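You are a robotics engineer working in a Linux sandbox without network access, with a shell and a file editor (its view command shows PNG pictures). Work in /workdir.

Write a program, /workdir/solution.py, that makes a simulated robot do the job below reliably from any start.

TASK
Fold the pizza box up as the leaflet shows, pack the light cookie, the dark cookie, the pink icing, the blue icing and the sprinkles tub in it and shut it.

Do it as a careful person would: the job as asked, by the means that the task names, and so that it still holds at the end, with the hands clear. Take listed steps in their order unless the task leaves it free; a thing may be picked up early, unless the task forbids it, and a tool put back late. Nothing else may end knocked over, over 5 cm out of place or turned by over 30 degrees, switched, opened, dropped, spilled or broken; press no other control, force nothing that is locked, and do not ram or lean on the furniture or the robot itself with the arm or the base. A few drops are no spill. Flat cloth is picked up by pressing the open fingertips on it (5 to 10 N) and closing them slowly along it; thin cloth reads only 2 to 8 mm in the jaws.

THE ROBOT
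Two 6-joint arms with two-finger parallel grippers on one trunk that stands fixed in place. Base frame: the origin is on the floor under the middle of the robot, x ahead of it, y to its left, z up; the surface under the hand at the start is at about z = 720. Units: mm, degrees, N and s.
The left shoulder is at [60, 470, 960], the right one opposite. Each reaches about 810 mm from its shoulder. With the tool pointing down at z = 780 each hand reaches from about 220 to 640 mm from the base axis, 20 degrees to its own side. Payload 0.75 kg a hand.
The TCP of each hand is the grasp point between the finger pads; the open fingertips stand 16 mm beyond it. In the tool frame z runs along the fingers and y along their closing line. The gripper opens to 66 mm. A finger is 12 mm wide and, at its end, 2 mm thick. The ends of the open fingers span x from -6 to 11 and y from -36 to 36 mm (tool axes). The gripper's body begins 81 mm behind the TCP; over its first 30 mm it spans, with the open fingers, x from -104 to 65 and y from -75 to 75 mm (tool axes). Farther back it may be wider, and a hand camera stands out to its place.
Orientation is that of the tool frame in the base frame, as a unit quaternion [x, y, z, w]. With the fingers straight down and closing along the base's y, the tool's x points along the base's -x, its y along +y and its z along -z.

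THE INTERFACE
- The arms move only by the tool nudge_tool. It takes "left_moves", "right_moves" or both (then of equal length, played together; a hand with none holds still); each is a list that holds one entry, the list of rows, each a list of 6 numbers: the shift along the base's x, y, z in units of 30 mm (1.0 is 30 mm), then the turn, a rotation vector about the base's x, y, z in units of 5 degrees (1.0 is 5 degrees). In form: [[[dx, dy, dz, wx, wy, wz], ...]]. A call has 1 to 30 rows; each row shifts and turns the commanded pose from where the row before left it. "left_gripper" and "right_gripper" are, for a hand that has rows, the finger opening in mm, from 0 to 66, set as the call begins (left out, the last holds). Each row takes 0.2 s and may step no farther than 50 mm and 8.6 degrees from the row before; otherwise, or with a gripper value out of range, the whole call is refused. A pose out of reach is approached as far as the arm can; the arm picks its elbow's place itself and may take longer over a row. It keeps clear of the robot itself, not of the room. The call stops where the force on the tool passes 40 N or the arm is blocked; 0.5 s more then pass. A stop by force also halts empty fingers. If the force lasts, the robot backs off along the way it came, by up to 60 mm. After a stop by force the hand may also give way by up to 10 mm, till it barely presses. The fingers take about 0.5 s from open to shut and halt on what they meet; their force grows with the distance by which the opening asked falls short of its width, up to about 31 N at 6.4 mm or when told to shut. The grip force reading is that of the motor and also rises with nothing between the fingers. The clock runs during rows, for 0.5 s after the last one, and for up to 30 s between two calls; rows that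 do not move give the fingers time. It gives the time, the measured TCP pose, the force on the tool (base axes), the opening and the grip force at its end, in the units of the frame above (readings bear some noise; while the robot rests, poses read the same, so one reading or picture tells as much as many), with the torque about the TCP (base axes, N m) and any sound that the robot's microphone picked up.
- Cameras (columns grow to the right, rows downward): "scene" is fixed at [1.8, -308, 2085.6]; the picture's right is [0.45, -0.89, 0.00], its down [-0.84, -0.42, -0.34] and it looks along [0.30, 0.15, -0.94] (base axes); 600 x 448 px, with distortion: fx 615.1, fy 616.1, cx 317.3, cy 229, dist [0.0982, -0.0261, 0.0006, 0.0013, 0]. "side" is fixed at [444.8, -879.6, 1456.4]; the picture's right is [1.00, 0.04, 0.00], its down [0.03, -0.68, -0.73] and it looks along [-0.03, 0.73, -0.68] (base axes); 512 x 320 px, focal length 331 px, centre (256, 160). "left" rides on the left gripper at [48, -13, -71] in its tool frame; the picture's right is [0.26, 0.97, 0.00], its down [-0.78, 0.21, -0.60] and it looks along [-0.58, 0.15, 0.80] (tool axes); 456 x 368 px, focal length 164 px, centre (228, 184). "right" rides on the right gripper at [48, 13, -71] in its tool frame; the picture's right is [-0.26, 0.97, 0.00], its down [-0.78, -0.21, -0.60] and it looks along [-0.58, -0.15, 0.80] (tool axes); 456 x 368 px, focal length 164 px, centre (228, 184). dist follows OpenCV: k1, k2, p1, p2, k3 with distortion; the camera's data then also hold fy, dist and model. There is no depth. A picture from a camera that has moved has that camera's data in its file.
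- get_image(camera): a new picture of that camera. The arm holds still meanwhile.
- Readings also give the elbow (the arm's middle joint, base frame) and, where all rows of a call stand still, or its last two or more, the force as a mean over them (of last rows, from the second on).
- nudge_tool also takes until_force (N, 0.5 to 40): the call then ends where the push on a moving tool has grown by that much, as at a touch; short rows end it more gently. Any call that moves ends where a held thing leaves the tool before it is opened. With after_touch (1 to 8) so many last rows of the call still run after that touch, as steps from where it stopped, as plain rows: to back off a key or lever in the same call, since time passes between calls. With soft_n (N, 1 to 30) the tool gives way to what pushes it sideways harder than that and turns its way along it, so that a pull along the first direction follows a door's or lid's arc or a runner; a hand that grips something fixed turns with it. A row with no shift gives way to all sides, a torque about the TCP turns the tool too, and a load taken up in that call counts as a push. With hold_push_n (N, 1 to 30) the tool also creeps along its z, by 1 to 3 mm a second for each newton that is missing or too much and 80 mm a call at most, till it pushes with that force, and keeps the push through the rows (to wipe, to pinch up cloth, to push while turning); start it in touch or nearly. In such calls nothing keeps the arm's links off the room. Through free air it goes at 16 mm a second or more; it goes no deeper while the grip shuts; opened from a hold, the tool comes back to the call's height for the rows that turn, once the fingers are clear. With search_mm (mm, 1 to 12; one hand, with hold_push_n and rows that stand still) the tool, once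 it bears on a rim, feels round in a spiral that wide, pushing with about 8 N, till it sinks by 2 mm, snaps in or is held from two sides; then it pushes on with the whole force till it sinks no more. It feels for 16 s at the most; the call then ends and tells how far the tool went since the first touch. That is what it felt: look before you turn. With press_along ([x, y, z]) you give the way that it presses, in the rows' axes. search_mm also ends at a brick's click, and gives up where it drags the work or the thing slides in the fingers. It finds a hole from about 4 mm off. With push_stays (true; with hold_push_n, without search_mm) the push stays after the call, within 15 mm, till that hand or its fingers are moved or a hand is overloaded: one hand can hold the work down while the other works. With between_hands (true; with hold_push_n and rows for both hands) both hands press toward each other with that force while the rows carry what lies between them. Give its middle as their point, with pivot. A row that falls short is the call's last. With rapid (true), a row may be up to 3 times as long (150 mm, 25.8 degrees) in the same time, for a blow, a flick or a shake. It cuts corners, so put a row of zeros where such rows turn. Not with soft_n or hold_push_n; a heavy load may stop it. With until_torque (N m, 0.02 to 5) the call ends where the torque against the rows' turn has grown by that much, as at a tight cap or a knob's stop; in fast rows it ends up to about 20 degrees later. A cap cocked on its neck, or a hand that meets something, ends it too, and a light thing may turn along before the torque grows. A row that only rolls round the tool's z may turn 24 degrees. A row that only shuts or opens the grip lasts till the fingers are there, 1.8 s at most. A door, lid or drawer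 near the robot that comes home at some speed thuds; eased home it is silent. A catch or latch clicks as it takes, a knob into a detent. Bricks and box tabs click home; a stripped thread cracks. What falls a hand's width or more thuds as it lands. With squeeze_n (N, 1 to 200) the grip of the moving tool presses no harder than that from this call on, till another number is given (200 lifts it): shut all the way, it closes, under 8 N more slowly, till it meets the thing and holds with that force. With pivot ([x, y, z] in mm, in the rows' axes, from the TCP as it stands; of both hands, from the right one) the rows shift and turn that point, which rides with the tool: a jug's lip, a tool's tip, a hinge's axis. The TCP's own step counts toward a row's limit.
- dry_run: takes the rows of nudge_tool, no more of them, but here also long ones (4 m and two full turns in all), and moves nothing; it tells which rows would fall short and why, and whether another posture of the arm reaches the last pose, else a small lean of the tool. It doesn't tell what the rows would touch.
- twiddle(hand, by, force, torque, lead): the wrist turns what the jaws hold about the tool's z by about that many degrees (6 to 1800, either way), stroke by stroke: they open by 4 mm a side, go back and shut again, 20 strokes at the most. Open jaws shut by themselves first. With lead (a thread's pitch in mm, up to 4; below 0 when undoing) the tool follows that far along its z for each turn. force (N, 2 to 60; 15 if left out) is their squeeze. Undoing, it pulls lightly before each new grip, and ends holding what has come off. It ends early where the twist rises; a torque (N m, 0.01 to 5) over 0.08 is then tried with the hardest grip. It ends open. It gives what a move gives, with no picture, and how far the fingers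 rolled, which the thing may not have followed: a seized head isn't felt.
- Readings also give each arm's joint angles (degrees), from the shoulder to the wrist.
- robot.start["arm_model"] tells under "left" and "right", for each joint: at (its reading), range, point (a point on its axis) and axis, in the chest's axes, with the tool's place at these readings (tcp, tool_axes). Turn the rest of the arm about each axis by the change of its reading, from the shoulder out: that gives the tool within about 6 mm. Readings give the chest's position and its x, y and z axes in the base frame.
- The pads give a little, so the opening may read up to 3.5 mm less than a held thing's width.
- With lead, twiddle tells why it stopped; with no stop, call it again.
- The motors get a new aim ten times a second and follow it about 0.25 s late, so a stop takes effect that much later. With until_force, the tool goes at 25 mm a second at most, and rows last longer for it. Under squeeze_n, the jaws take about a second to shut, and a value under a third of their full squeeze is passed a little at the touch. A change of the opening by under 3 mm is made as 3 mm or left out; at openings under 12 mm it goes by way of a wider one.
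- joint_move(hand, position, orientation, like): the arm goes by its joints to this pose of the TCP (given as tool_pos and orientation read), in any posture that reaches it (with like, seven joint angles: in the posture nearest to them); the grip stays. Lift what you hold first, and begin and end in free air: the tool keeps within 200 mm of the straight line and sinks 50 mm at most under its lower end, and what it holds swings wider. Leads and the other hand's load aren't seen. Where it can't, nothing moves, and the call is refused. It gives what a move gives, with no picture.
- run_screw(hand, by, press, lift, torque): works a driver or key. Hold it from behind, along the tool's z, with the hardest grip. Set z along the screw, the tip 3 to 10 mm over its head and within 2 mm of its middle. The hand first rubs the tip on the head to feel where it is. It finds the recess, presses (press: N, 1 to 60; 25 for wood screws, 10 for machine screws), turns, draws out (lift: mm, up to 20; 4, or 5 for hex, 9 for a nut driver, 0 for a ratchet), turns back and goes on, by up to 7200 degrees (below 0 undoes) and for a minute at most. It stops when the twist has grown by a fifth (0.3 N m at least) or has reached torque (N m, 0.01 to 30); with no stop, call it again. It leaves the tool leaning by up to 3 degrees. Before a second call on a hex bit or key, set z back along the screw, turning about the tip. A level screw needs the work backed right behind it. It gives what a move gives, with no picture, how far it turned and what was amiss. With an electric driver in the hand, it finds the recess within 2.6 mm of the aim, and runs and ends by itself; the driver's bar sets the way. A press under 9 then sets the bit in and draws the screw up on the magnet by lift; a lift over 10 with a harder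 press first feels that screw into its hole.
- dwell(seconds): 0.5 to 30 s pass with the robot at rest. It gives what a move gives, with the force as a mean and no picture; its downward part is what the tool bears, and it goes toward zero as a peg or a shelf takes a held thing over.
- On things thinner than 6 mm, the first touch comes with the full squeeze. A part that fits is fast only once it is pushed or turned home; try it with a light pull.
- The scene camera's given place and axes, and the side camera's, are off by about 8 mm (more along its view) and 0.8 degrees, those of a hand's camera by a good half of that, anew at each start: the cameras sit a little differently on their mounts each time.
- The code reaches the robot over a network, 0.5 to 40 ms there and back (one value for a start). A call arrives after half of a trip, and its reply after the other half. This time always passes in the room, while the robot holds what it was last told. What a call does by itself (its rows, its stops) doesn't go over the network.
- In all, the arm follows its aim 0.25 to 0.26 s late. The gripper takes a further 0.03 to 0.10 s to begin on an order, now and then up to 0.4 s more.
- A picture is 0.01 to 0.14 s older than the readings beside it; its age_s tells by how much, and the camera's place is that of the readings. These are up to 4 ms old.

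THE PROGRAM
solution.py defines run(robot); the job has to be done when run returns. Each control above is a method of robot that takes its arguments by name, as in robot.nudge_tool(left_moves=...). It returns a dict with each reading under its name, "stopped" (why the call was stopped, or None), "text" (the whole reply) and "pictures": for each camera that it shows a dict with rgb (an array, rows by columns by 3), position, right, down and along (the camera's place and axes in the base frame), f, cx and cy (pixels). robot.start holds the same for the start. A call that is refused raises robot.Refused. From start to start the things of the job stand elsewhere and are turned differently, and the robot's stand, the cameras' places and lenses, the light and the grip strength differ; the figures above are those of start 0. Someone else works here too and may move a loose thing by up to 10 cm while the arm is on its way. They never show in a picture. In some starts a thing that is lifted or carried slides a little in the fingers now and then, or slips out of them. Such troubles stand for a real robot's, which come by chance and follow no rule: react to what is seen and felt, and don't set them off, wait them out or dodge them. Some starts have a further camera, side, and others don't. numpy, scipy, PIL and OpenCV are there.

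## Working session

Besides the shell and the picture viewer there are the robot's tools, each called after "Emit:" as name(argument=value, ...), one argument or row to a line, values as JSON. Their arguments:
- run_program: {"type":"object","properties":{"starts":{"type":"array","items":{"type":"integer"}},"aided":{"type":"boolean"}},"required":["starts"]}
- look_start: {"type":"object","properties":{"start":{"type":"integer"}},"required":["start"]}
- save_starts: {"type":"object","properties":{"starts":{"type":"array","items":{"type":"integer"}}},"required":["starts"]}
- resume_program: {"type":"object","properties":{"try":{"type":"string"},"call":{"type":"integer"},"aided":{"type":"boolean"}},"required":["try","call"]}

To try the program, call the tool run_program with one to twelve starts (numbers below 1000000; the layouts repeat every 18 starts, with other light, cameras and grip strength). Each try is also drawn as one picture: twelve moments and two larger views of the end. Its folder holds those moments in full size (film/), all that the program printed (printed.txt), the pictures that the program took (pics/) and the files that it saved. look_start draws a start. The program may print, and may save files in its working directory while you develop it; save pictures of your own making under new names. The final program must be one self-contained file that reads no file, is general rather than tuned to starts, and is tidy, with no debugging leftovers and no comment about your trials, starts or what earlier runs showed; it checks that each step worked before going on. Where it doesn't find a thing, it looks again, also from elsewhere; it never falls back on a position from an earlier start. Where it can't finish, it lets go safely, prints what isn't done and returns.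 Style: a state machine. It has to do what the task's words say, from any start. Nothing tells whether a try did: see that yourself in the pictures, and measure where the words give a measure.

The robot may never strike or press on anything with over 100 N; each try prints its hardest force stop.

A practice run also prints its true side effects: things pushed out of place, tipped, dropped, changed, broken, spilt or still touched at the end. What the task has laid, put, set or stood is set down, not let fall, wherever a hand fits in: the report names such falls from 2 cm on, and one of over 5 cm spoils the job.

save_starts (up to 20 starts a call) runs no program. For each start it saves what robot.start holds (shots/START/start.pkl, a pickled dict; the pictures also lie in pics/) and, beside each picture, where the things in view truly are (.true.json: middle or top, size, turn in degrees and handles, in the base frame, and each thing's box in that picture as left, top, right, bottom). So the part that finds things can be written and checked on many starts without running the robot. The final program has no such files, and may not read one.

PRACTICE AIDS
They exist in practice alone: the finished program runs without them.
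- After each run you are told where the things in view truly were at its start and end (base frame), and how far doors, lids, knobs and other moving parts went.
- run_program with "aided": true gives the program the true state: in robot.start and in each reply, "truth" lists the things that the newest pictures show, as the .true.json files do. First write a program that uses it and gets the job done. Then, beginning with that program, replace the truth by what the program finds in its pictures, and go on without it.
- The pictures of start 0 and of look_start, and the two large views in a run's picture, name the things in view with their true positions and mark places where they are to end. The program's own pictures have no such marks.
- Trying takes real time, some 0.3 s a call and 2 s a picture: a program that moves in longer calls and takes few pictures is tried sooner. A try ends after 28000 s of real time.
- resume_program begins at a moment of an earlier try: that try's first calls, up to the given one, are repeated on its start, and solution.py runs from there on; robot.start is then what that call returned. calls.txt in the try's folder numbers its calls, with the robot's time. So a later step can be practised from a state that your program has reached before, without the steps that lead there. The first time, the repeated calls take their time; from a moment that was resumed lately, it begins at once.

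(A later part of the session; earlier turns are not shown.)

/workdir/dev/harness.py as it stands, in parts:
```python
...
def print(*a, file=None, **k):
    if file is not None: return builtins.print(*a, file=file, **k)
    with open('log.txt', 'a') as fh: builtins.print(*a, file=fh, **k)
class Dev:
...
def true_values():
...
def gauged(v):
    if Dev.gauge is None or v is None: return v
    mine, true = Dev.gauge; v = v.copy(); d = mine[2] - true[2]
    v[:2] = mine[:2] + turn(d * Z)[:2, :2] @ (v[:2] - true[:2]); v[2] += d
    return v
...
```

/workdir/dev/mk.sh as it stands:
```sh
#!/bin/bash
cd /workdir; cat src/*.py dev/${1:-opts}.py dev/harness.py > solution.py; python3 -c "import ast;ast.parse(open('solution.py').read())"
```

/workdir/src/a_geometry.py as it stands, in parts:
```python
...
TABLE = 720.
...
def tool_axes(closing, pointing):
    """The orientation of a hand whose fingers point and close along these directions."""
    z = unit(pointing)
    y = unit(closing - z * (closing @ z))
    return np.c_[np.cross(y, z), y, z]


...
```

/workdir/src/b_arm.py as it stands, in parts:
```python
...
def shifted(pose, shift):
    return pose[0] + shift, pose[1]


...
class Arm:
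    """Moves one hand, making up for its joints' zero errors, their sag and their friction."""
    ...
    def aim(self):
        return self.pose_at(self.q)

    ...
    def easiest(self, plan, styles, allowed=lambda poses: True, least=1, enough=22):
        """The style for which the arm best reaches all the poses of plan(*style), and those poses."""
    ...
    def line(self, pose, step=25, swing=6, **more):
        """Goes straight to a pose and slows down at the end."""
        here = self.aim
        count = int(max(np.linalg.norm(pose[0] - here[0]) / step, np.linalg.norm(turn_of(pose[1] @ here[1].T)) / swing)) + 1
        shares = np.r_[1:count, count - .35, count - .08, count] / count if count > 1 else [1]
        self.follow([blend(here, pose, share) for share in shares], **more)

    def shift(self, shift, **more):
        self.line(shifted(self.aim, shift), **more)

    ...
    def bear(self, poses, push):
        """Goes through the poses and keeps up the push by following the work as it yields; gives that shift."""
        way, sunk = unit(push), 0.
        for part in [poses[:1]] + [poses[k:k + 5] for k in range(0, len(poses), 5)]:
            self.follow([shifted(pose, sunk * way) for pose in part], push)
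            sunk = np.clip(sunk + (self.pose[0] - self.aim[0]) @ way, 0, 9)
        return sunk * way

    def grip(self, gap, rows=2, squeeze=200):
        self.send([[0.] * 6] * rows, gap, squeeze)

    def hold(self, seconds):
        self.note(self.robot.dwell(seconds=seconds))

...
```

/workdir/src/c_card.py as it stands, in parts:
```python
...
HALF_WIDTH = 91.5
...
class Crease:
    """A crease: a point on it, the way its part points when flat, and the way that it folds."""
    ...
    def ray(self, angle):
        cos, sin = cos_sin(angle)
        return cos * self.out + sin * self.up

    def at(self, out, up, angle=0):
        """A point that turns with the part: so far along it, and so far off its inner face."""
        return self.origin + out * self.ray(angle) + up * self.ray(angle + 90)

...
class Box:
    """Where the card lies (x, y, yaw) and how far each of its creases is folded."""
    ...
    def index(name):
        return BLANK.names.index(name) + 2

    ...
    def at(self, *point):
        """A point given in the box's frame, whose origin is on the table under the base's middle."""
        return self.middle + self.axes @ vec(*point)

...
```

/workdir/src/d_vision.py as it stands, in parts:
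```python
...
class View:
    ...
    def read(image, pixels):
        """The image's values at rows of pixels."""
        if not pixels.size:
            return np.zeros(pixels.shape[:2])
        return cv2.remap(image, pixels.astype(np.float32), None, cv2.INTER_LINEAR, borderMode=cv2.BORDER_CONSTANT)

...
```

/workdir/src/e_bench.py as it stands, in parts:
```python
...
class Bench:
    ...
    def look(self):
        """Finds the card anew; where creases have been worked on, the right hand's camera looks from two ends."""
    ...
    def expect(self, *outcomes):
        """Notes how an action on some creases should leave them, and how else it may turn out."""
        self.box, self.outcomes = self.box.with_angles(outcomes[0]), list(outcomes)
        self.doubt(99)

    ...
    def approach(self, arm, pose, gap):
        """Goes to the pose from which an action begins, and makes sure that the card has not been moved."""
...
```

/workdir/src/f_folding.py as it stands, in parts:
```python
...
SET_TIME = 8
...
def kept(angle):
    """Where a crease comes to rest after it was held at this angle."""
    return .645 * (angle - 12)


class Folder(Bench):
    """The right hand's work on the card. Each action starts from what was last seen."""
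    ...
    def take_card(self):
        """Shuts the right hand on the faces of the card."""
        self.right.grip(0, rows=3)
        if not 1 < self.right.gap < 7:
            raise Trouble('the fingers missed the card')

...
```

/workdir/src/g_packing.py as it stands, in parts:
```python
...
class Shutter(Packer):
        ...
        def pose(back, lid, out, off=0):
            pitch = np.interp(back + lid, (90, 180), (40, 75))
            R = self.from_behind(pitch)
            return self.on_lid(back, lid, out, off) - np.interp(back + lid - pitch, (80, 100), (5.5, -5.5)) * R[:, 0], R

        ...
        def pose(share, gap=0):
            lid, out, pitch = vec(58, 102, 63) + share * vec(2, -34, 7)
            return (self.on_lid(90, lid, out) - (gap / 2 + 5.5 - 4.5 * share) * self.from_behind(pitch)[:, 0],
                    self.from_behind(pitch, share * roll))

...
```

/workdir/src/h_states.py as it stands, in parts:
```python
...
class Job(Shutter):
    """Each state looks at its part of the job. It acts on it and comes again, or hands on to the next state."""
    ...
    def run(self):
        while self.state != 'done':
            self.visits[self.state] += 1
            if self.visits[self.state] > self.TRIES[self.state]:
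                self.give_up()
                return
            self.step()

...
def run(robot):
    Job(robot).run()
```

Emit:
run_program(
  starts=[1,6,7,8],
  aided=true,
)

```text
start 1: the program ran to its end; ended at 706 s after 406 calls; force stops 1, the hardest at 43 N; side effects: kit box on the floor; picture: runs/069_start1/film.png
truly, at the start (base frame, mm): pizza box middle [375.0, -152.0, 721.0], turned 146.0 degrees; light cookie middle [334.0, 212.0, 732.0], turned -92.0 degrees; pizza box inside top [374.0, -153.0, 723.0], turned 146.0 degrees; dark cookie middle [344.0, 136.0, 732.0], turned -72.0 degrees; pink icing middle [421.0, 209.0, 735.0], turned -92.0 degrees; blue icing middle [429.0, 133.0, 735.0], turned -92.0 degrees; sprinkles tub middle [503.0, 168.0, 735.0], turned -92.0 degrees; teal party tray middle [415.0, 171.0, 725.0], turned -92.0 degrees; pizza box right side middle [280.0, -86.0, 721.0], turned to 0.0 degrees (shut 90.0, open 0.0); pizza box right front ear middle [349.0, 15.0, 721.0], turned to 0.0 degrees (shut 90.0, open 0.0); pizza box right back ear middle [212.0, -186.0, 721.0], turned to 0.0 degrees (shut 90.0, open 0.0); pizza box front wall middle [444.0, -52.0, 721.0], turned to -0.0 degrees (shut 90.0, open 0.0); pizza box wall top middle [459.0, -29.0, 721.0], turned to -0.0 degrees (shut 90.0, open 0.0); pizza box back wall middle [307.0, -251.0, 721.0], turned to -0.0 degrees (shut 90.0, open 0.0); pizza box inner wall middle [474.0, -7.0, 721.0], turned to -0.0 degrees (shut 90.0, open 0.0); pizza box left side middle [471.0, -217.0, 721.0], turned to -0.0 degrees (shut 90.0, open 0.0)
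truly, at the end (base frame, mm): pizza box middle [-123.0, -417.0, 2.0], turned -82.0 degrees; light cookie middle [334.0, 212.0, 732.0], turned -92.0 degrees; dark cookie middle [344.0, 136.0, 732.0], turned -72.0 degrees; pink icing middle [421.0, 209.0, 735.0], turned -92.0 degrees; blue icing middle [429.0, 133.0, 735.0], turned -92.0 degrees; sprinkles tub middle [503.0, 168.0, 735.0], turned -92.0 degrees; teal party tray middle [415.0, 171.0, 725.0], turned -92.0 degrees; lighting board middle [585.0, 665.0, 767.0], turned -180.0 degrees
truly, parts that move: pizza box right side turns from 90 (shut) to 0 (open) degrees: 0 at the start, 0 to 145.8 on the way, 86.6 at the end; pizza box right front ear turns from 90 (shut) to 0 (open) degrees: 0 at the start, -22.6 to 80 on the way, 36.4 at the end; pizza box right back ear turns from 90 (shut) to 0 (open) degrees: 0 at the start, -23.1 to 0.4 on the way, -10.1 at the end; pizza box front wall turns from 90 (shut) to 0 (open) degrees: -0 at the start, -3.7 to 1.3 on the way, -0.9 at the end; pizza box wall top turns from 90 (shut) to 0 (open) degrees: -0 at the start, -0 to 2.2 on the way, 0.7 at the end; pizza box back wall turns from 90 (shut) to 0 (open) degrees: -0 at the start, -4.5 to 1.7 on the way, -3.6 at the end; pizza box inner wall turns from 90 (shut) to 0 (open) degrees: -0 at the start, -0 to 1.5 on the way, 1 at the end; pizza box left side turns from 90 (shut) to 0 (open) degrees: -0 at the start, -0 to 145.3 on the way, 86.2 at the end

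start 6: the program ran to its end; ended at 699 s after 472 calls; force stops 0; side effects: none; picture: runs/069_start6/film.png
truly, at the start (base frame, mm): pizza box middle [516.0, -304.0, 721.0], turned -171.0 degrees; light cookie middle [567.0, 25.0, 732.0], turned 100.0 degrees; pizza box inside top [516.0, -305.0, 723.0], turned -171.0 degrees; dark cookie middle [543.0, 98.0, 732.0], turned 120.0 degrees; pink icing middle [481.0, 11.0, 735.0], turned 100.0 degrees; blue icing middle [459.0, 84.0, 735.0], turned 100.0 degrees; sprinkles tub middle [393.0, 35.0, 735.0], turned 100.0 degrees; pizza box right front ear middle [382.0, -202.0, 721.0], turned to -0.0 degrees (shut 90.0, open 0.0); pizza box right side middle [402.0, -323.0, 721.0], turned to 0.0 degrees (shut 90.0, open 0.0); pizza box front wall middle [496.0, -184.0, 721.0], turned to -0.0 degrees (shut 90.0, open 0.0); pizza box wall top middle [491.0, -157.0, 721.0], turned to -0.0 degrees (shut 90.0, open 0.0); pizza box inner wall middle [487.0, -131.0, 721.0], turned to 0.0 degrees (shut 90.0, open 0.0); pizza box right back ear middle [422.0, -441.0, 721.0], turned to 0.0 degrees (shut 90.0, open 0.0); lighting board middle [585.0, 565.0, 767.0], turned -180.0 degrees; pizza box left front ear middle [610.0, -164.0, 721.0], turned to -0.0 degrees (shut 90.0, open 0.0); pizza box back wall middle [536.0, -423.0, 721.0], turned to -0.0 degrees (shut 90.0, open 0.0)
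truly, at the end (base frame, mm): pizza box middle [411.0, -378.0, 722.0], turned -177.0 degrees; light cookie middle [567.0, 25.0, 732.0], turned 100.0 degrees; pizza box inside top [411.0, -380.0, 723.0], turned -177.0 degrees; dark cookie middle [543.0, 98.0, 732.0], turned 120.0 degrees; pink icing middle [481.0, 11.0, 735.0], turned 100.0 degrees; blue icing middle [459.0, 84.0, 735.0], turned 100.0 degrees; sprinkles tub middle [393.0, 35.0, 735.0], turned 100.0 degrees; pizza box lid flap middle [431.0, -725.0, 722.0], turned to 0.3 degrees (shut 90.0, open 0.0); pizza box lid middle [425.0, -614.0, 721.0], turned to 0.0 degrees (shut 90.0, open 0.0); pizza box right lid wing middle [319.0, -624.0, 722.0], turned to 0.3 degrees (shut 90.0, open 0.0); pizza box left lid wing middle [530.0, -612.0, 722.0], turned to 0.3 degrees (shut 90.0, open 0.0); pizza box right back ear middle [350.0, -475.0, 747.0], turned to 89.7 degrees (shut 90.0, open 0.0); pizza box back wall middle [418.0, -499.0, 721.0], turned to -0.0 degrees (shut 90.0, open 0.0); pizza box left back ear middle [482.0, -469.0, 747.0], turned to 88.3 degrees (shut 90.0, open 0.0); pizza box right side middle [318.0, -384.0, 746.0], turned to 85.9 degrees (shut 90.0, open 0.0); pizza box left side middle [504.0, -373.0, 746.0], turned to 86.7 degrees (shut 90.0, open 0.0)
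truly, parts that move: pizza box right front ear turns from 90 (shut) to 0 (open) degrees: -0 at the start, -17.2 to 152.1 on the way, 90.1 at the end; pizza box right side turns from 90 (shut) to 0 (open) degrees: 0 at the start, 0 to 143.9 on the way, 85.9 at the end; pizza box front wall turns from 90 (shut) to 0 (open) degrees: -0 at the start, -4 to 2.9 on the way, 0.8 at the end; pizza box wall top turns from 90 (shut) to 0 (open) degrees: -0 at the start, -0 to 2.3 on the way, 1 at the end; pizza box inner wall turns from 90 (shut) to 0 (open) degrees: 0 at the start, 0 to 1.5 on the way, 1.1 at the end; pizza box right back ear turns from 90 (shut) to 0 (open) degrees: 0 at the start, -17.6 to 151.4 on the way, 89.7 at the end; pizza box left front ear turns from 90 (shut) to 0 (open) degrees: -0 at the start, -20.6 to 151.2 on the way, 89.6 at the end; pizza box back wall turns from 90 (shut) to 0 (open) degrees: -0 at the start, -1.3 to 0.9 on the way, -0 at the end

start 7: the program ran to its end; ended at 768 s after 572 calls; force stops 0; side effects: none; picture: runs/069_start7/film.png
truly, at the start (base frame, mm): pizza box middle [494.0, -320.0, 721.0], turned -154.0 degrees; light cookie middle [333.0, 93.0, 732.0], turned -90.0 degrees; pizza box inside top [495.0, -322.0, 723.0], turned -154.0 degrees; dark cookie middle [345.0, 17.0, 732.0], turned -70.0 degrees; pink icing middle [420.0, 93.0, 735.0], turned -90.0 degrees; blue icing middle [430.0, 17.0, 735.0], turned -90.0 degrees; sprinkles tub middle [503.0, 55.0, 735.0], turned -90.0 degrees; teal party tray middle [415.0, 55.0, 725.0], turned -90.0 degrees; pizza box right front ear middle [337.0, -260.0, 721.0], turned to -0.0 degrees (shut 90.0, open 0.0); pizza box front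 wall middle [442.0, -212.0, 721.0], turned to -0.0 degrees (shut 90.0, open 0.0); pizza box right side middle [390.0, -371.0, 721.0], turned to 0.0 degrees (shut 90.0, open 0.0); pizza box wall top middle [430.0, -187.0, 721.0], turned to -0.0 degrees (shut 90.0, open 0.0); pizza box inner wall middle [418.0, -163.0, 721.0], turned to 0.0 degrees (shut 90.0, open 0.0); pizza box left front ear middle [545.0, -160.0, 721.0], turned to -0.0 degrees (shut 90.0, open 0.0); pizza box right back ear middle [442.0, -479.0, 721.0], turned to 0.0 degrees (shut 90.0, open 0.0); pizza box left side middle [598.0, -270.0, 721.0], turned to 0.0 degrees (shut 90.0, open 0.0)
truly, at the end (base frame, mm): pizza box middle [417.0, -374.0, 722.0], turned -172.0 degrees; light cookie middle [333.0, 93.0, 732.0], turned -90.0 degrees; pizza box inside top [418.0, -376.0, 723.0], turned -172.0 degrees; dark cookie middle [345.0, 17.0, 732.0], turned -70.0 degrees; pink icing middle [420.0, 93.0, 735.0], turned -90.0 degrees; blue icing middle [430.0, 17.0, 735.0], turned -90.0 degrees; sprinkles tub middle [503.0, 55.0, 735.0], turned -90.0 degrees; pizza box lid flap middle [467.0, -718.0, 722.0], turned to 0.2 degrees (shut 90.0, open 0.0); pizza box right lid wing middle [347.0, -626.0, 722.0], turned to 0.8 degrees (shut 90.0, open 0.0); pizza box lid middle [451.0, -608.0, 721.0], turned to -0.0 degrees (shut 90.0, open 0.0); pizza box left lid wing middle [556.0, -596.0, 722.0], turned to 0.2 degrees (shut 90.0, open 0.0); pizza box right back ear middle [365.0, -476.0, 747.0], turned to 89.5 degrees (shut 90.0, open 0.0); pizza box back wall middle [435.0, -494.0, 721.0], turned to -0.0 degrees (shut 90.0, open 0.0); pizza box left back ear middle [496.0, -458.0, 747.0], turned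 to 88.7 degrees (shut 90.0, open 0.0); pizza box right side middle [325.0, -388.0, 746.0], turned to 86.0 degrees (shut 90.0, open 0.0); pizza box left side middle [509.0, -361.0, 746.0], turned to 86.7 degrees (shut 90.0, open 0.0)
truly, parts that move: pizza box right front ear turns from 90 (shut) to 0 (open) degrees: -0 at the start, -18.4 to 153.5 on the way, 91.2 at the end; pizza box front wall turns from 90 (shut) to 0 (open) degrees: -0 at the start, -5 to 2.2 on the way, 0.9 at the end; pizza box right side turns from 90 (shut) to 0 (open) degrees: 0 at the start, 0 to 144.3 on the way, 86 at the end; pizza box wall top turns from 90 (shut) to 0 (open) degrees: -0 at the start, -0 to 2.3 on the way, 1 at the end; pizza box inner wall turns from 90 (shut) to 0 (open) degrees: 0 at the start, 0 to 1.8 on the way, 1.1 at the end; pizza box left front ear turns from 90 (shut) to 0 (open) degrees: -0 at the start, -20.3 to 150.3 on the way, 89.3 at the end; pizza box right back ear turns from 90 (shut) to 0 (open) degrees: 0 at the start, -18.7 to 151 on the way, 89.5 at the end; pizza box left side turns from 90 (shut) to 0 (open) degrees: 0 at the start, 0 to 145 on the way, 86.7 at the end

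start 8: the program ran to its end; ended at 668 s after 445 calls; force stops 0; side effects: none; picture: runs/069_start8/film.png
truly, at the start (base frame, mm): pizza box middle [401.0, -181.0, 721.0], turned 153.0 degrees; light cookie middle [287.0, 213.0, 732.0], turned -95.0 degrees; pizza box inside top [401.0, -183.0, 723.0], turned 153.0 degrees; dark cookie middle [292.0, 136.0, 732.0], turned -75.0 degrees; pink icing middle [373.0, 205.0, 735.0], turned -95.0 degrees; blue icing middle [376.0, 128.0, 735.0], turned -95.0 degrees; sprinkles tub middle [452.0, 159.0, 735.0], turned -95.0 degrees; pizza box right side middle [298.0, -129.0, 721.0], turned to 0.0 degrees (shut 90.0, open 0.0); pizza box right front ear middle [354.0, -20.0, 721.0], turned to -0.0 degrees (shut 90.0, open 0.0); pizza box front wall middle [456.0, -74.0, 721.0], turned to -0.0 degrees (shut 90.0, open 0.0); pizza box wall top middle [469.0, -50.0, 721.0], turned to -0.0 degrees (shut 90.0, open 0.0); teal party tray middle [365.0, 167.0, 725.0], turned -95.0 degrees; pizza box right back ear middle [244.0, -236.0, 721.0], turned to 0.0 degrees (shut 90.0, open 0.0); pizza box inner wall middle [481.0, -26.0, 721.0], turned to 0.0 degrees (shut 90.0, open 0.0); pizza box back wall middle [347.0, -289.0, 721.0], turned to -0.0 degrees (shut 90.0, open 0.0); pizza box left side middle [504.0, -234.0, 721.0], turned to 0.0 degrees (shut 90.0, open 0.0)
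truly, at the end (base frame, mm): pizza box middle [410.0, -384.0, 722.0], turned -171.0 degrees; light cookie middle [287.0, 213.0, 732.0], turned -95.0 degrees; pizza box inside top [411.0, -386.0, 723.0], turned -171.0 degrees; dark cookie middle [292.0, 136.0, 732.0], turned -75.0 degrees; pink icing middle [373.0, 205.0, 735.0], turned -95.0 degrees; blue icing middle [376.0, 128.0, 735.0], turned -95.0 degrees; sprinkles tub middle [452.0, 159.0, 735.0], turned -95.0 degrees; pizza box lid flap middle [462.0, -727.0, 722.0], turned to 0.3 degrees (shut 90.0, open 0.0); pizza box right lid wing middle [342.0, -637.0, 722.0], turned to 0.3 degrees (shut 90.0, open 0.0); pizza box lid middle [446.0, -618.0, 721.0], turned to 0.0 degrees (shut 90.0, open 0.0); pizza box left lid wing middle [551.0, -605.0, 722.0], turned to 0.2 degrees (shut 90.0, open 0.0); pizza box right back ear middle [359.0, -487.0, 747.0], turned to 88.8 degrees (shut 90.0, open 0.0); pizza box back wall middle [428.0, -503.0, 721.0], turned to -0.0 degrees (shut 90.0, open 0.0); pizza box left back ear middle [489.0, -466.0, 747.0], turned to 89.7 degrees (shut 90.0, open 0.0); teal party tray middle [365.0, 167.0, 725.0], turned -95.0 degrees; pizza box right side middle [319.0, -398.0, 746.0], turned to 86.6 degrees (shut 90.0, open 0.0)
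truly, parts that move: pizza box right side turns from 90 (shut) to 0 (open) degrees: 0 at the start, 0 to 145.2 on the way, 86.6 at the end; pizza box right front ear turns from 90 (shut) to 0 (open) degrees: -0 at the start, -20.6 to 150.6 on the way, 89.3 at the end; pizza box front wall turns from 90 (shut) to 0 (open) degrees: -0 at the start, -4.3 to 2.3 on the way, 0.9 at the end; pizza box wall top turns from 90 (shut) to 0 (open) degrees: -0 at the start, -0 to 2.3 on the way, 1 at the end; pizza box right back ear turns from 90 (shut) to 0 (open) degrees: 0 at the start, -21 to 149.8 on the way, 88.8 at the end; pizza box inner wall turns from 90 (shut) to 0 (open) degrees: 0 at the start, 0 to 1.7 on the way, 1.1 at the end; pizza box back wall turns from 90 (shut) to 0 (open) degrees: -0 at the start, -1.9 to 2.1 on the way, -0 at the end; pizza box left side turns from 90 (shut) to 0 (open) degrees: 0 at the start, 0 to 145.6 on the way, 87 at the end
```

```bash
cd /workdir; for d in runs/069*; do echo $d; grep -A2 -E 'fold_ear -?1 -1' $d/log.txt | grep -v '^--' | sed -E 's/ err \[[^]]*\]//'; done
```

```text
runs/069_start1
462s#283 fold_ear 1 -1
    -12:e-10 s89 y0 z27 t1 | -3:e-3 s89 y0 z27 t1 | 2:e2 s89 y-0 z27 t1 | 10:e8 s90 y-1 z28 t1 | 14:e14 s90 y-0 z25 t0 | 15:e15 s90 y-0 z25 t0 | 20:e20 s90 y-0 z25 t0 | 25:e26 s90 y-0 z25 t0 | 33:e32 s90 y-0 z24 t0 | 38:e38 s91 y-0 z25 t0
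498s#327 heard: thud, thud
runs/069_start6
535s#322 fold_ear 1 -1
    -8:e-5 s89 y0 z26 t1 | 1:e0 s88 y-0 z28 t1 | 7:e6 s89 y-1 z27 t1 | 13:e11 s89 y-1 z28 t1 | 17:e18 s89 y-0 z25 t0 | 18:e18 s90 y-0 z25 t0 | 23:e23 s90 y-1 z25 t0 | 28:e28 s90 y-1 z25 t0 | 35:e34 s90 y-1 z24 t0 | 40:e41 s90 y-1 z24 t0
   moved [-1 -1  0] sN=86(+1) eNf=90(+0)
578s#373 fold_ear -1 -1
    -3:e-8 s89 y-0 z26 t1 | -3:e-2 s89 y-0 z28 t1 | 3:e4 s89 y-0 z27 t0 | 8:e10 s90 y-0 z29 t1 | 15:e15 s90 y0 z26 t0 | 16:e15 s89 y0 z26 t0 | 22:e21 s90 y0 z25 t0 | 27:e27 s89 y1 z25 t0 | 34:e33 s90 y1 z25 t0 | 40:e39 s90 y1 z25 t0
   moved [ 1 -3  1] sF=86(-1) eFf=90(+0)
runs/069_start7
495s#299 fold_ear 1 -1
    -8:e-6 s89 y-0 z27 t1 | 0:e-1 s88 y-1 z29 t1 | 7:e5 s89 y-1 z28 t1 | 15:e10 s89 y-1 z28 t1 | 18:e17 s89 y-1 z25 t0 | 19:e17 s90 y-1 z24 t0 | 23:e22 s90 y-1 z24 t0 | 30:e28 s90 y-1 z24 t0 | 35:e34 s90 y-1 z24 t0 | 40:e40 s90 y-1 z24 t0
   moved [-19 -21 -12] sN=86(+1) eNf=83(-1)
553s#360 fold_ear 1 -1
    85:e83 s86 y0 z24 t0 | 85:e83 s86 y0 z24 t0 | 89:e89 s87 y0 z23 t0 | 95:e95 s87 y0 z23 t0 | 101:e101 s87 y0 z23 t0 | 107:e106 s87 y0 z23 t0 | 112:e112 s88 y0 z23 t0 | 118:e118 s88 y0 z23 t0 | 124:e124 s88 y0 z22 t0 | 129:e130 s88 y0 z22 t0 | 136:e136 s88 y0 z23 t0
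   moved [ 0 -4 -1] sN=86(+1) eNf=92(-0)
591s#411 fold_ear -1 -1
    -5:e-8 s88 y0 z26 t1 | -2:e-2 s88 y0 z28 t2 | 5:e4 s89 y1 z28 t1 | 10:e10 s90 y1 z29 t1 | 20:e15 s89 y1 z24 t0 | 19:e14 s90 y1 z23 t1 | 24:e18 s90 y2 z23 t1 | 29:e21 s90 y6 z23 t1 | 35:e28 s90 y6 z23 t1 | 41:e34 s91 y6 z23 t1
   moved [ 64 -29  31] sF=86(-1) eFf=65(+0)
651s#472 fold_ear -1 -1
    65:e66 s87 y0 z24 t0 | 65:e66 s88 y0 z23 t0 | 72:e72 s90 y0 z21 t0 | 78:e77 s91 y0 z21 t0 | 84:e83 s91 y0 z21 t0 | 91:e89 s91 y0 z21 t0 | 96:e94 s92 y-0 z20 t0 | 100:e99 s92 y1 z20 t0 | 105:e104 s92 y1 z20 t0 | 112:e110 s92 y2 z21 t0 | 117:e116 s92 y2 z20 t0
   moved [ 8 -2  1] sF=86(-0) eFf=89(-0)
runs/069_start8
511s#295 fold_ear 1 -1
    -10:e-8 s90 y0 z26 t1 | -1:e-2 s89 y-0 z28 t1 | 7:e4 s89 y-0 z28 t1 | 12:e9 s90 y-1 z28 t1 | 17:e16 s90 y-0 z26 t0 | 17:e16 s90 y-0 z25 t0 | 22:e22 s90 y-0 z25 t0 | 27:e27 s90 y-1 z25 t0 | 34:e33 s90 y-1 z25 t0 | 39:e38 s90 y-2 z25 t0
   moved [1 0 0] sN=87(+0) eNf=89(+1)
552s#346 fold_ear -1 -1
    -5:e-8 s89 y0 z26 t0 | -1:e-2 s89 y0 z27 t1 | 3:e4 s89 y0 z27 t0 | 9:e10 s89 y0 z29 t1 | 17:e15 s89 y1 z26 t0 | 18:e16 s89 y1 z26 t0 | 23:e21 s89 y1 z26 t0 | 28:e26 s89 y1 z26 t0 | 34:e32 s89 y1 z26 t0 | 40:e38 s89 y1 z26 t0
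   moved [ 4 -3  2] sF=87(-0) eFf=90(-0)
```

```bash
cd /workdir; tail -8 runs/069_start1/log.txt | cut -c1-200; tail -5 runs/069_start1/steps.txt; grep -n "ears" runs/069_start7/steps.txt; grep "fold_ear" runs/069_start7/log.txt
cat > dev/ear.py <<'EOF'


USE_TRUTH, EXTRA, STOP_AT = False, False, 'front_wall'
LOUD = 'lift_side stand_side fold_ear'.split()
VERBOSE = {}
ONLY_ONE = True
def MAIN(job):
    follow, fold = Arm.follow, Job.fold_ear
    S = {}
    def split(s, poses, push=None, gap=None):
        follow(s, poses, push, gap)
        if not S.get('on') or not 1 < s.gap < 7: return
        F = s.reading['right_ft_force']
        Dev.fresh = {}; job.robot.get_image(camera='right'); T = dict(Dev.fresh); job.robot.get_image(camera='scene'); t = gauged(true_values())
        B = S['box']; side, end = S['ear']; p = (s.pose[0] - B.at(side * 91.5, end * 93.3, 0)) @ B.axes
        a = np.degrees(np.arctan2(-side * p[0], end * p[1]))
        S['out'].append(f"{a:.0f}:e{t[Box.index(('ear', side, end))]:.0f} s{t[Box.index(('side', side))]:.0f} f{t[Box.index('front' if end < 0 else 'back')]:.0f} y{t[2] - B.yaw:.0f} z{s.pose[0][2] - TABLE:.1f}/{s.aim[0][2] - TABLE:.1f} F{F[2]:.0f} g{s.gap} t{Dev.fresh['pizza box'].get('tilt')}")
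    def ear(job, side, end):
        S.update(on=True, n=0, box=job.box, ear=(side, end), out=[])
        try: fold(job, side, end)
        finally: S['on'] = False; print('   ', ' | '.join(S['out']))
        if ONLY_ONE: job.look(); raise SystemExit
    Arm.follow, Job.fold_ear = split, ear
    job.stale = job.state != 'survey'
    try: job.run()
    except SystemExit: pass
EOF
dev/mk.sh ear
```

```text
ears: the card is not to be seen as expected
ears: the card is not to be seen as expected
ears: the card is not to be seen as expected
ears: the card is not to be seen as expected
ears: the card is not to be seen as expected
ears: the card is not to be seen as expected
Not done: ears, front_wall, back_wall, wings, flap, packing, lid
706s#406 end ears cpu 213
366 586.5 ears
374 611.4 ears
382 636.6 ears
390 661.2 ears
398 683.9 ears
11:289 476.6 ears
12:297 492.4 ears
13:342 530.4 ears
14:358 550.5 ears
15:403 584.1 ears
16:454 628.4 ears
17:470 648.4 ears
18:516 683.0 ears
19:540 722.0 ears
20:564 760.9 ears
495s#299 fold_ear 1 -1
553s#360 fold_ear 1 -1
591s#411 fold_ear -1 -1
651s#472 fold_ear -1 -1
690s#524 fold_ear 1 1
730s#548 fold_ear -1 1
```

View /workdir/runs/069_start1/film.png

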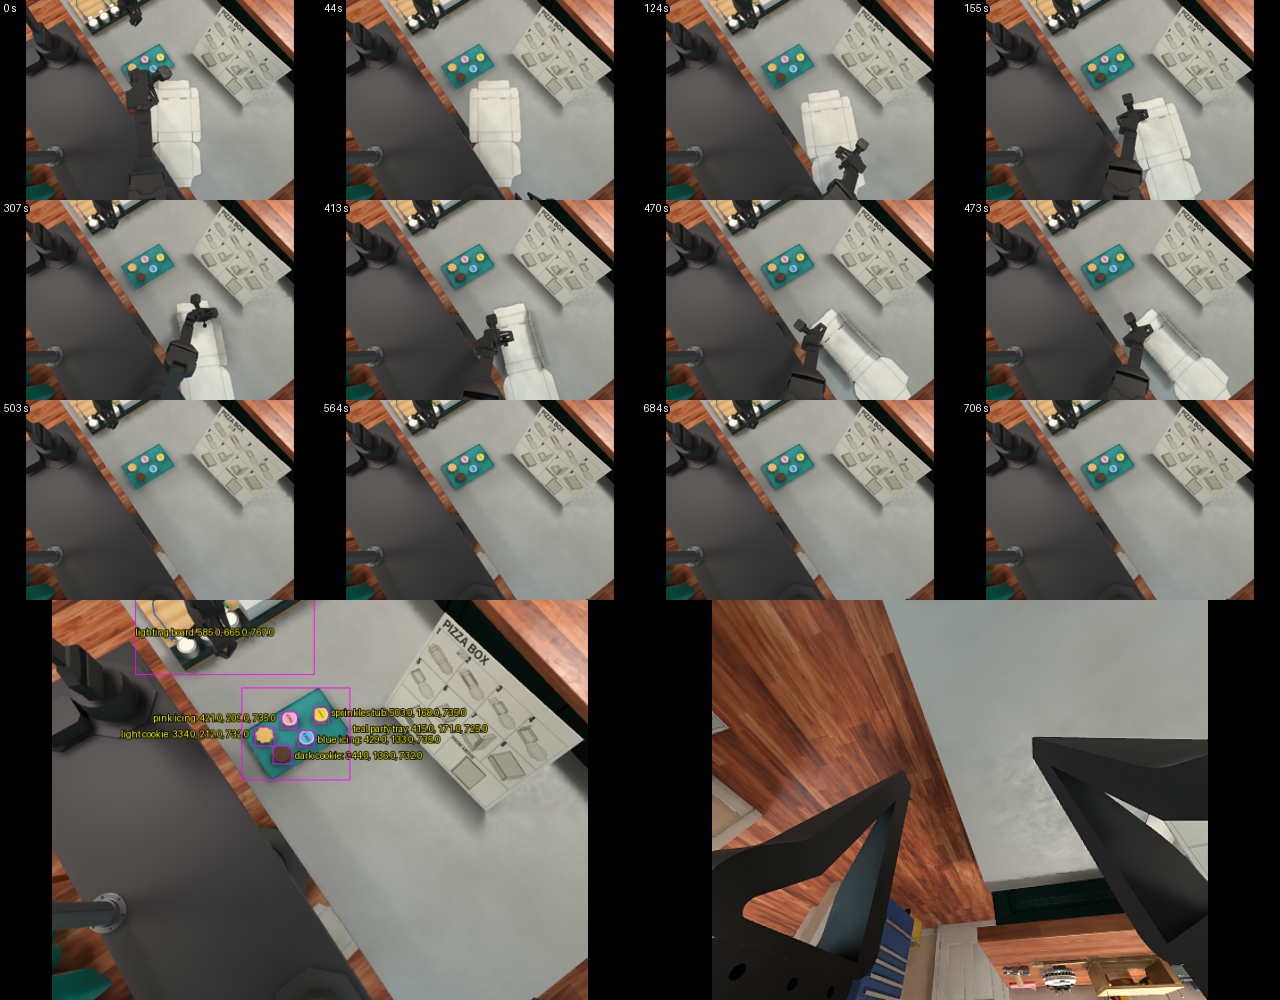

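```bash
cd /workdir; grep -m3 "ears" runs/069_start1/steps.txt; sed -n 278,286p runs/069_start1/calls.txt | cut -c1-150
```

```text
273 445.0 ears
281 459.8 ears
326 496.7 ears
278 454.4 s nudge_tool
279 457.1 s nudge_tool
280 458.2 s nudge_tool
281 459.8 s nudge_tool
282 462.1 s joint_move
283 462.1 s get_image
284 463.4 s nudge_tool
285 465.6 s joint_move
286 465.6 s get_image
```

Emit:
resume_program(
  try="069_start1",
  call=281,
  aided=true,
)

```text
start 1: the program ran to its end; ended at 499 s after 42 calls; force stops 1, the hardest at 43 N; side effects: none; picture: runs/070_start1/film.png
truly, at the start (base frame, mm): pizza box middle [375.0, -152.0, 721.0], turned 146.0 degrees; light cookie middle [334.0, 212.0, 732.0], turned -92.0 degrees; pizza box inside top [374.0, -153.0, 723.0], turned 146.0 degrees; dark cookie middle [344.0, 136.0, 732.0], turned -72.0 degrees; pink icing middle [421.0, 209.0, 735.0], turned -92.0 degrees; blue icing middle [429.0, 133.0, 735.0], turned -92.0 degrees; sprinkles tub middle [503.0, 168.0, 735.0], turned -92.0 degrees; teal party tray middle [415.0, 171.0, 725.0], turned -92.0 degrees; pizza box right side middle [280.0, -86.0, 721.0], turned to 0.0 degrees (shut 90.0, open 0.0); pizza box right front ear middle [349.0, 15.0, 721.0], turned to 0.0 degrees (shut 90.0, open 0.0); pizza box right back ear middle [212.0, -186.0, 721.0], turned to 0.0 degrees (shut 90.0, open 0.0); pizza box front wall middle [444.0, -52.0, 721.0], turned to -0.0 degrees (shut 90.0, open 0.0); pizza box wall top middle [459.0, -29.0, 721.0], turned to -0.0 degrees (shut 90.0, open 0.0); pizza box back wall middle [307.0, -251.0, 721.0], turned to -0.0 degrees (shut 90.0, open 0.0); pizza box inner wall middle [474.0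, -7.0, 721.0], turned to -0.0 degrees (shut 90.0, open 0.0); pizza box left side middle [471.0, -217.0, 721.0], turned to -0.0 degrees (shut 90.0, open 0.0)
truly, at the end (base frame, mm): pizza box middle [311.0, -436.0, 722.0], turned 137.0 degrees; light cookie middle [334.0, 212.0, 732.0], turned -92.0 degrees; pizza box inside top [310.0, -438.0, 723.0], turned 137.0 degrees; dark cookie middle [344.0, 136.0, 732.0], turned -72.0 degrees; pink icing middle [421.0, 209.0, 735.0], turned -92.0 degrees; blue icing middle [429.0, 133.0, 735.0], turned -92.0 degrees; sprinkles tub middle [503.0, 168.0, 735.0], turned -92.0 degrees; pizza box left back ear middle [300.0, -590.0, 745.0], turned to -8.6 degrees (shut 90.0, open 0.0); pizza box left side middle [379.0, -500.0, 746.0], turned to 86.3 degrees (shut 90.0, open 0.0); pizza box left lid wing middle [224.0, -683.0, 722.0], turned to 0.1 degrees (shut 90.0, open 0.0); teal party tray middle [415.0, 171.0, 725.0], turned -92.0 degrees; pizza box back wall middle [228.0, -524.0, 722.0], turned to 0.0 degrees (shut 90.0, open 0.0); pizza box left front ear middle [466.0, -414.0, 745.0], turned to -8.3 degrees (shut 90.0, open 0.0); pizza box lid middle [149.0, -609.0, 721.0], turned to -0.2 degrees (shut 90.0, open 0.0); pizza box right back ear middle [158.0, -457.0, 745.0], turned to -10.1 degrees (shut 90.0, open 0.0); pizza box lid flap middle [73.0, -689.0, 721.0], turned to 0.1 degrees (shut 90.0, open 0.0)
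truly, parts that move: pizza box right side turns from 90 (shut) to 0 (open) degrees: 0 at the start, 0 to 145.8 on the way, 87.2 at the end; pizza box right front ear turns from 90 (shut) to 0 (open) degrees: 0 at the start, -22.6 to 102.3 on the way, 47.5 at the end; pizza box right back ear turns from 90 (shut) to 0 (open) degrees: 0 at the start, -23.1 to 0.4 on the way, -10.1 at the end; pizza box front wall turns from 90 (shut) to 0 (open) degrees: -0 at the start, -3.7 to 1.3 on the way, 1 at the end; pizza box wall top turns from 90 (shut) to 0 (open) degrees: -0 at the start, -0 to 2.2 on the way, 1 at the end; pizza box back wall turns from 90 (shut) to 0 (open) degrees: -0 at the start, -3.3 to 1.7 on the way, 0 at the end; pizza box inner wall turns from 90 (shut) to 0 (open) degrees: -0 at the start, -0 to 1.5 on the way, 1.1 at the end; pizza box left side turns from 90 (shut) to 0 (open) degrees: -0 at the start, -0 to 145.3 on the way, 86.3 at the end
```

```bash
cd /workdir; cat runs/070*/log.txt | sed 's/ | /\n     /g'
```

```text
restored 069_start1 459.8 ears
   moved [2 0 0] err [-1.4 -0.2  0.2]
462s#283 fold_ear 1 -1
    8:e8 s90 f1 y-0 z27.6/28.0 F7 g1.9 t0
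     13:e14 s90 f1 y0 z25.3/26.0 F12 g1.9 t0
     38:e38 s91 f1 y-0 z24.5/25.3 F9 g1.9 t0
     69:e68 s92 f1 y-0 z24.2/24.5 F11 g1.9 t0
     98:e72 s92 f0 y-26 z23.7/24.2 F-4 g1.9 t0
     129:e79 s92 f0 y-49 z24.3/23.7 F-0 g1.9 t0
     152:e102 s92 f0 y-50 z23.8/24.3 F-2 g1.9 t0
     98:e47 s92 f1 y-50 z23.7/23.8 F6 g1.9 t1
   moved [-99 -50 -50] err [-3.   0.7 -0.6] sN=87(+0) eNf=48(+0)
499s#323 end ears cpu 7
```

```bash
cd /workdir; cat > dev/earv.sh <<'EOS'
#!/bin/bash
# usage: earv.sh 'PUSH, LEAN, TILT, RADIUS = ...'
cd /workdir; (cat dev/ear.py; echo "$1"; cat <<'EOF'
def fold_ear(self, side, end):
    arm, name = self.right, ('ear', side, end)
    crease = Crease(self.box.at(side * HALF_WIDTH, end * 93.3, 26), end * self.box.axes[:, 1], -side * self.box.axes[:, 0])
    start, top = min(self.box[name], -8) if self.box[name] < 15 else self.box[name], 153
    def plan(flip, first=start, last=top):
        return [(crease.at(RADIUS, 0, angle),
                 tool_axes(flip * crease.ray(angle + 90), -Z + np.interp(angle, *LEAN) * crease.ray(angle) + np.interp(angle, *TILT) * crease.out))
                for angle in np.linspace(first, last, int(abs(last - first) / 6) + 2)]
    (flip,), bend = arm.easiest(plan, [(1,), (-1,)])
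    self.approach(arm, shifted(bend[0], 55 * Z), 30)
    arm.line(bend[0])
    self.take_card()
    self.expect({('side', side): self.box['side', side], name: kept(top)})
    free = sum(np.linspace(start, top, len(bend)) < 14)
    arm.follow([shifted(pose, 2 * Z) for pose in bend[:free]])
    if PUSH > 0: sunk = arm.bear(bend[free:], -PUSH * Z)
    else:
        sunk = -PUSH * Z
        for k in range(free, len(bend), 5): arm.follow([shifted(p, sunk) for p in bend[k:k + 5]])
    arm.hold(SET_TIME)
    arm.follow([shifted(pose, sunk) for pose in plan(flip, top, kept(top) + 6)])
    arm.grip(30)
    arm.shift(60 * Z, push=0 * Z)
Folder.fold_ear = fold_ear
EOF
) > dev/earv.py; dev/mk.sh earv
EOS
chmod +x dev/earv.sh; cat > dev/last.sh <<'EOF'
#!/bin/bash
cd /workdir; grep -v restored $(ls -d runs/* | tail -1)/log.txt | sed -E 's/ err \[[^]]*\]//; s/ g1.9//g' | tail -n ${1:-4}
EOF
chmod +x dev/last.sh; dev/earv.sh 'PUSH, LEAN, TILT, RADIUS = 6, ((0,15),(0,.03)), ((15,45),(0,.09)), 44'
```

```text
(no output)
```

Emit:
resume_program(
  try="069_start1",
  call=281,
  aided=true,
)

```text
start 1: the program ran to its end; ended at 736 s after 122 calls; force stops 0; side effects: none; picture: runs/071_start1/film.png
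truly, at the start (base frame, mm): pizza box middle [375.0, -152.0, 721.0], turned 146.0 degrees; light cookie middle [334.0, 212.0, 732.0], turned -92.0 degrees; pizza box inside top [374.0, -153.0, 723.0], turned 146.0 degrees; dark cookie middle [344.0, 136.0, 732.0], turned -72.0 degrees; pink icing middle [421.0, 209.0, 735.0], turned -92.0 degrees; blue icing middle [429.0, 133.0, 735.0], turned -92.0 degrees; sprinkles tub middle [503.0, 168.0, 735.0], turned -92.0 degrees; teal party tray middle [415.0, 171.0, 725.0], turned -92.0 degrees; pizza box right side middle [280.0, -86.0, 721.0], turned to 0.0 degrees (shut 90.0, open 0.0); pizza box right front ear middle [349.0, 15.0, 721.0], turned to 0.0 degrees (shut 90.0, open 0.0); pizza box right back ear middle [212.0, -186.0, 721.0], turned to 0.0 degrees (shut 90.0, open 0.0); pizza box front wall middle [444.0, -52.0, 721.0], turned to -0.0 degrees (shut 90.0, open 0.0); pizza box wall top middle [459.0, -29.0, 721.0], turned to -0.0 degrees (shut 90.0, open 0.0); pizza box back wall middle [307.0, -251.0, 721.0], turned to -0.0 degrees (shut 90.0, open 0.0); pizza box inner wall middle [474.0, -7.0, 721.0], turned to -0.0 degrees (shut 90.0, open 0.0); pizza box left side middle [471.0, -217.0, 721.0], turned to -0.0 degrees (shut 90.0, open 0.0)
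truly, at the end (base frame, mm): pizza box middle [-371.0, -331.0, 48.0], turned 77.0 degrees; light cookie middle [334.0, 212.0, 732.0], turned -92.0 degrees; dark cookie middle [344.0, 136.0, 732.0], turned -72.0 degrees; pink icing middle [421.0, 209.0, 735.0], turned -92.0 degrees; blue icing middle [429.0, 133.0, 735.0], turned -92.0 degrees; sprinkles tub middle [503.0, 168.0, 735.0], turned -92.0 degrees; teal party tray middle [415.0, 171.0, 725.0], turned -92.0 degrees; lighting board middle [585.0, 665.0, 767.0], turned -180.0 degrees
truly, parts that move: pizza box right side turns from 90 (shut) to 0 (open) degrees: 0 at the start, 0 to 94.7 on the way, 86.9 at the end; pizza box right front ear turns from 90 (shut) to 0 (open) degrees: 0 at the start, -9.8 to 77.2 on the way, 34.9 at the end; pizza box right back ear turns from 90 (shut) to 0 (open) degrees: 0 at the start, -10.1 to 0 on the way, -10.1 at the end; pizza box front wall turns from 90 (shut) to 0 (open) degrees: -0 at the start, -3.1 to 0.6 on the way, -0.7 at the end; pizza box wall top turns from 90 (shut) to 0 (open) degrees: -0 at the start, -0 to 1.3 on the way, 1.1 at the end; pizza box back wall turns from 90 (shut) to 0 (open) degrees: -0 at the start, -4.7 to 0.7 on the way, -3.5 at the end; pizza box inner wall turns from 90 (shut) to 0 (open) degrees: -0 at the start, -0 to 1.1 on the way, 1.1 at the end; pizza box left side turns from 90 (shut) to 0 (open) degrees: -0 at the start, -0 to 86.4 on the way, 86.2 at the end
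```

```bash
cd /workdir; dev/last.sh; dev/earv.sh 'PUSH, LEAN, TILT, RADIUS = -2, ((0,15),(0,.03)), ((15,45),(0,0)), 44'
```

```text
ears: the card is not to be seen as expected
ears: the card is not to be seen as expected
Not done: ears, front_wall, back_wall, wings, flap, packing, lid
736s#403 end ears cpu 198
```

Emit:
resume_program(
  try="069_start1",
  call=281,
  aided=true,
)

```text
start 1: the program ran to its end; ended at 498 s after 39 calls; force stops 0; side effects: none; picture: runs/072_start1/film.png
truly, at the start (base frame, mm): pizza box middle [375.0, -152.0, 721.0], turned 146.0 degrees; light cookie middle [334.0, 212.0, 732.0], turned -92.0 degrees; pizza box inside top [374.0, -153.0, 723.0], turned 146.0 degrees; dark cookie middle [344.0, 136.0, 732.0], turned -72.0 degrees; pink icing middle [421.0, 209.0, 735.0], turned -92.0 degrees; blue icing middle [429.0, 133.0, 735.0], turned -92.0 degrees; sprinkles tub middle [503.0, 168.0, 735.0], turned -92.0 degrees; teal party tray middle [415.0, 171.0, 725.0], turned -92.0 degrees; pizza box right side middle [280.0, -86.0, 721.0], turned to 0.0 degrees (shut 90.0, open 0.0); pizza box right front ear middle [349.0, 15.0, 721.0], turned to 0.0 degrees (shut 90.0, open 0.0); pizza box right back ear middle [212.0, -186.0, 721.0], turned to 0.0 degrees (shut 90.0, open 0.0); pizza box front wall middle [444.0, -52.0, 721.0], turned to -0.0 degrees (shut 90.0, open 0.0); pizza box wall top middle [459.0, -29.0, 721.0], turned to -0.0 degrees (shut 90.0, open 0.0); pizza box back wall middle [307.0, -251.0, 721.0], turned to -0.0 degrees (shut 90.0, open 0.0); pizza box inner wall middle [474.0, -7.0, 721.0], turned to -0.0 degrees (shut 90.0, open 0.0); pizza box left side middle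 [471.0, -217.0, 721.0], turned to -0.0 degrees (shut 90.0, open 0.0)
truly, at the end (base frame, mm): pizza box middle [378.0, -417.0, 722.0], turned 166.0 degrees; light cookie middle [334.0, 212.0, 732.0], turned -92.0 degrees; pizza box inside top [378.0, -419.0, 723.0], turned 166.0 degrees; dark cookie middle [344.0, 136.0, 732.0], turned -72.0 degrees; pink icing middle [421.0, 209.0, 735.0], turned -92.0 degrees; blue icing middle [429.0, 133.0, 735.0], turned -92.0 degrees; sprinkles tub middle [503.0, 168.0, 735.0], turned -92.0 degrees; pizza box left lid wing middle [425.0, -675.0, 722.0], turned to 0.1 degrees (shut 90.0, open 0.0); pizza box left back ear middle [444.0, -556.0, 745.0], turned to -8.6 degrees (shut 90.0, open 0.0); pizza box lid middle [323.0, -647.0, 721.0], turned to 0.0 degrees (shut 90.0, open 0.0); pizza box lid flap middle [296.0, -754.0, 722.0], turned to 0.1 degrees (shut 90.0, open 0.0); pizza box back wall middle [350.0, -534.0, 722.0], turned to -0.0 degrees (shut 90.0, open 0.0); pizza box right lid wing middle [219.0, -625.0, 722.0], turned to 0.2 degrees (shut 90.0, open 0.0); pizza box right back ear middle [255.0, -510.0, 745.0], turned to -10.1 degrees (shut 90.0, open 0.0); teal party tray middle [415.0, 171.0, 725.0], turned -92.0 degrees; pizza box left side middle [469.0, -439.0, 746.0], turned to 86.3 degrees (shut 90.0, open 0.0)
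truly, parts that move: pizza box right side turns from 90 (shut) to 0 (open) degrees: 0 at the start, 0 to 89.8 on the way, 87.2 at the end; pizza box right front ear turns from 90 (shut) to 0 (open) degrees: 0 at the start, -9.9 to 132.6 on the way, 76.3 at the end; pizza box right back ear turns from 90 (shut) to 0 (open) degrees: 0 at the start, -10.1 to 0 on the way, -10.1 at the end; pizza box front wall turns from 90 (shut) to 0 (open) degrees: -0 at the start, -0 to 0.6 on the way, 0.5 at the end; pizza box wall top turns from 90 (shut) to 0 (open) degrees: -0 at the start, -0 to 1 on the way, 1 at the end; pizza box back wall turns from 90 (shut) to 0 (open) degrees: -0 at the start, -0.8 to 0.5 on the way, -0 at the end; pizza box inner wall turns from 90 (shut) to 0 (open) degrees: -0 at the start, -0 to 1.1 on the way, 1.1 at the end; pizza box left side turns from 90 (shut) to 0 (open) degrees: -0 at the start, -0 to 86.4 on the way, 86.3 at the end
```

```bash
cd /workdir; dev/last.sh
```

```text
462s#283 fold_ear 1 -1
    8:e8 s90 f1 y-0 z26.7/28.0 F7 t0 | 39:e38 s89 f1 y-1 z26.9/28.0 F4 t0 | 69:e54 s89 f1 y-14 z27.8/28.0 F0 t0 | 100:e84 s88 f1 y-15 z27.3/28.0 F-8 t0 | 129:e112 s88 f1 y-17 z27.7/28.0 F-8 t1 | 152:e132 s88 f1 y-20 z27.5/28.0 F-10 t1 | 96:e76 s89 f1 y-20 z27.2/28.0 F3 t0
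   moved [-32 -30 -20] sN=87(-1) eNf=76(-0)
498s#320 end ears cpu 3
```

```bash
cd /workdir; sed -n 3,5p runs/071*/log.txt | cut -c1-700
```

```text
462s#283 fold_ear 1 -1
    8:e8 s90 f1 y-0 z27.3/28.0 F7 g1.9 t0 | 14:e14 s90 f1 y0 z25.6/26.0 F8 g1.9 t0 | 38:e38 s91 f1 y-0 z24.8/25.6 F6 g1.9 t0 | 69:e63 s93 f-2 y-3 z24.7/24.8 F6 g2.2 t0 | 97:e70 s93 f-3 y-26 z25.9/24.7 F-6 g2.2 t1 | 128:e70 s93 f-3 y-56 z25.9/25.9 F-6 g1.9 t1 | 153:e76 s92 f-2 y-74 z24.9/25.9 F-7 g1.9 t0 | 98:e23 s95 f-0 y-74 z24.7/24.9 F5 g1.9 t0
494s#316 heard: thud
```

```bash
cd /workdir; python3 - <<'EOF'
s=open('dev/ear.py').read()
s=s.replace("if ONLY_ONE: job.look(); raise SystemExit","if ONLY_ONE: raise SystemExit")
open('dev/ear.py','w').write(s)
EOF
dev/earv.sh 'PUSH, LEAN, TILT, RADIUS = 8, ((0,15,50),(0,.03,.08)), ((15,45),(0,0)), 24'
```

```text
(no output)
```

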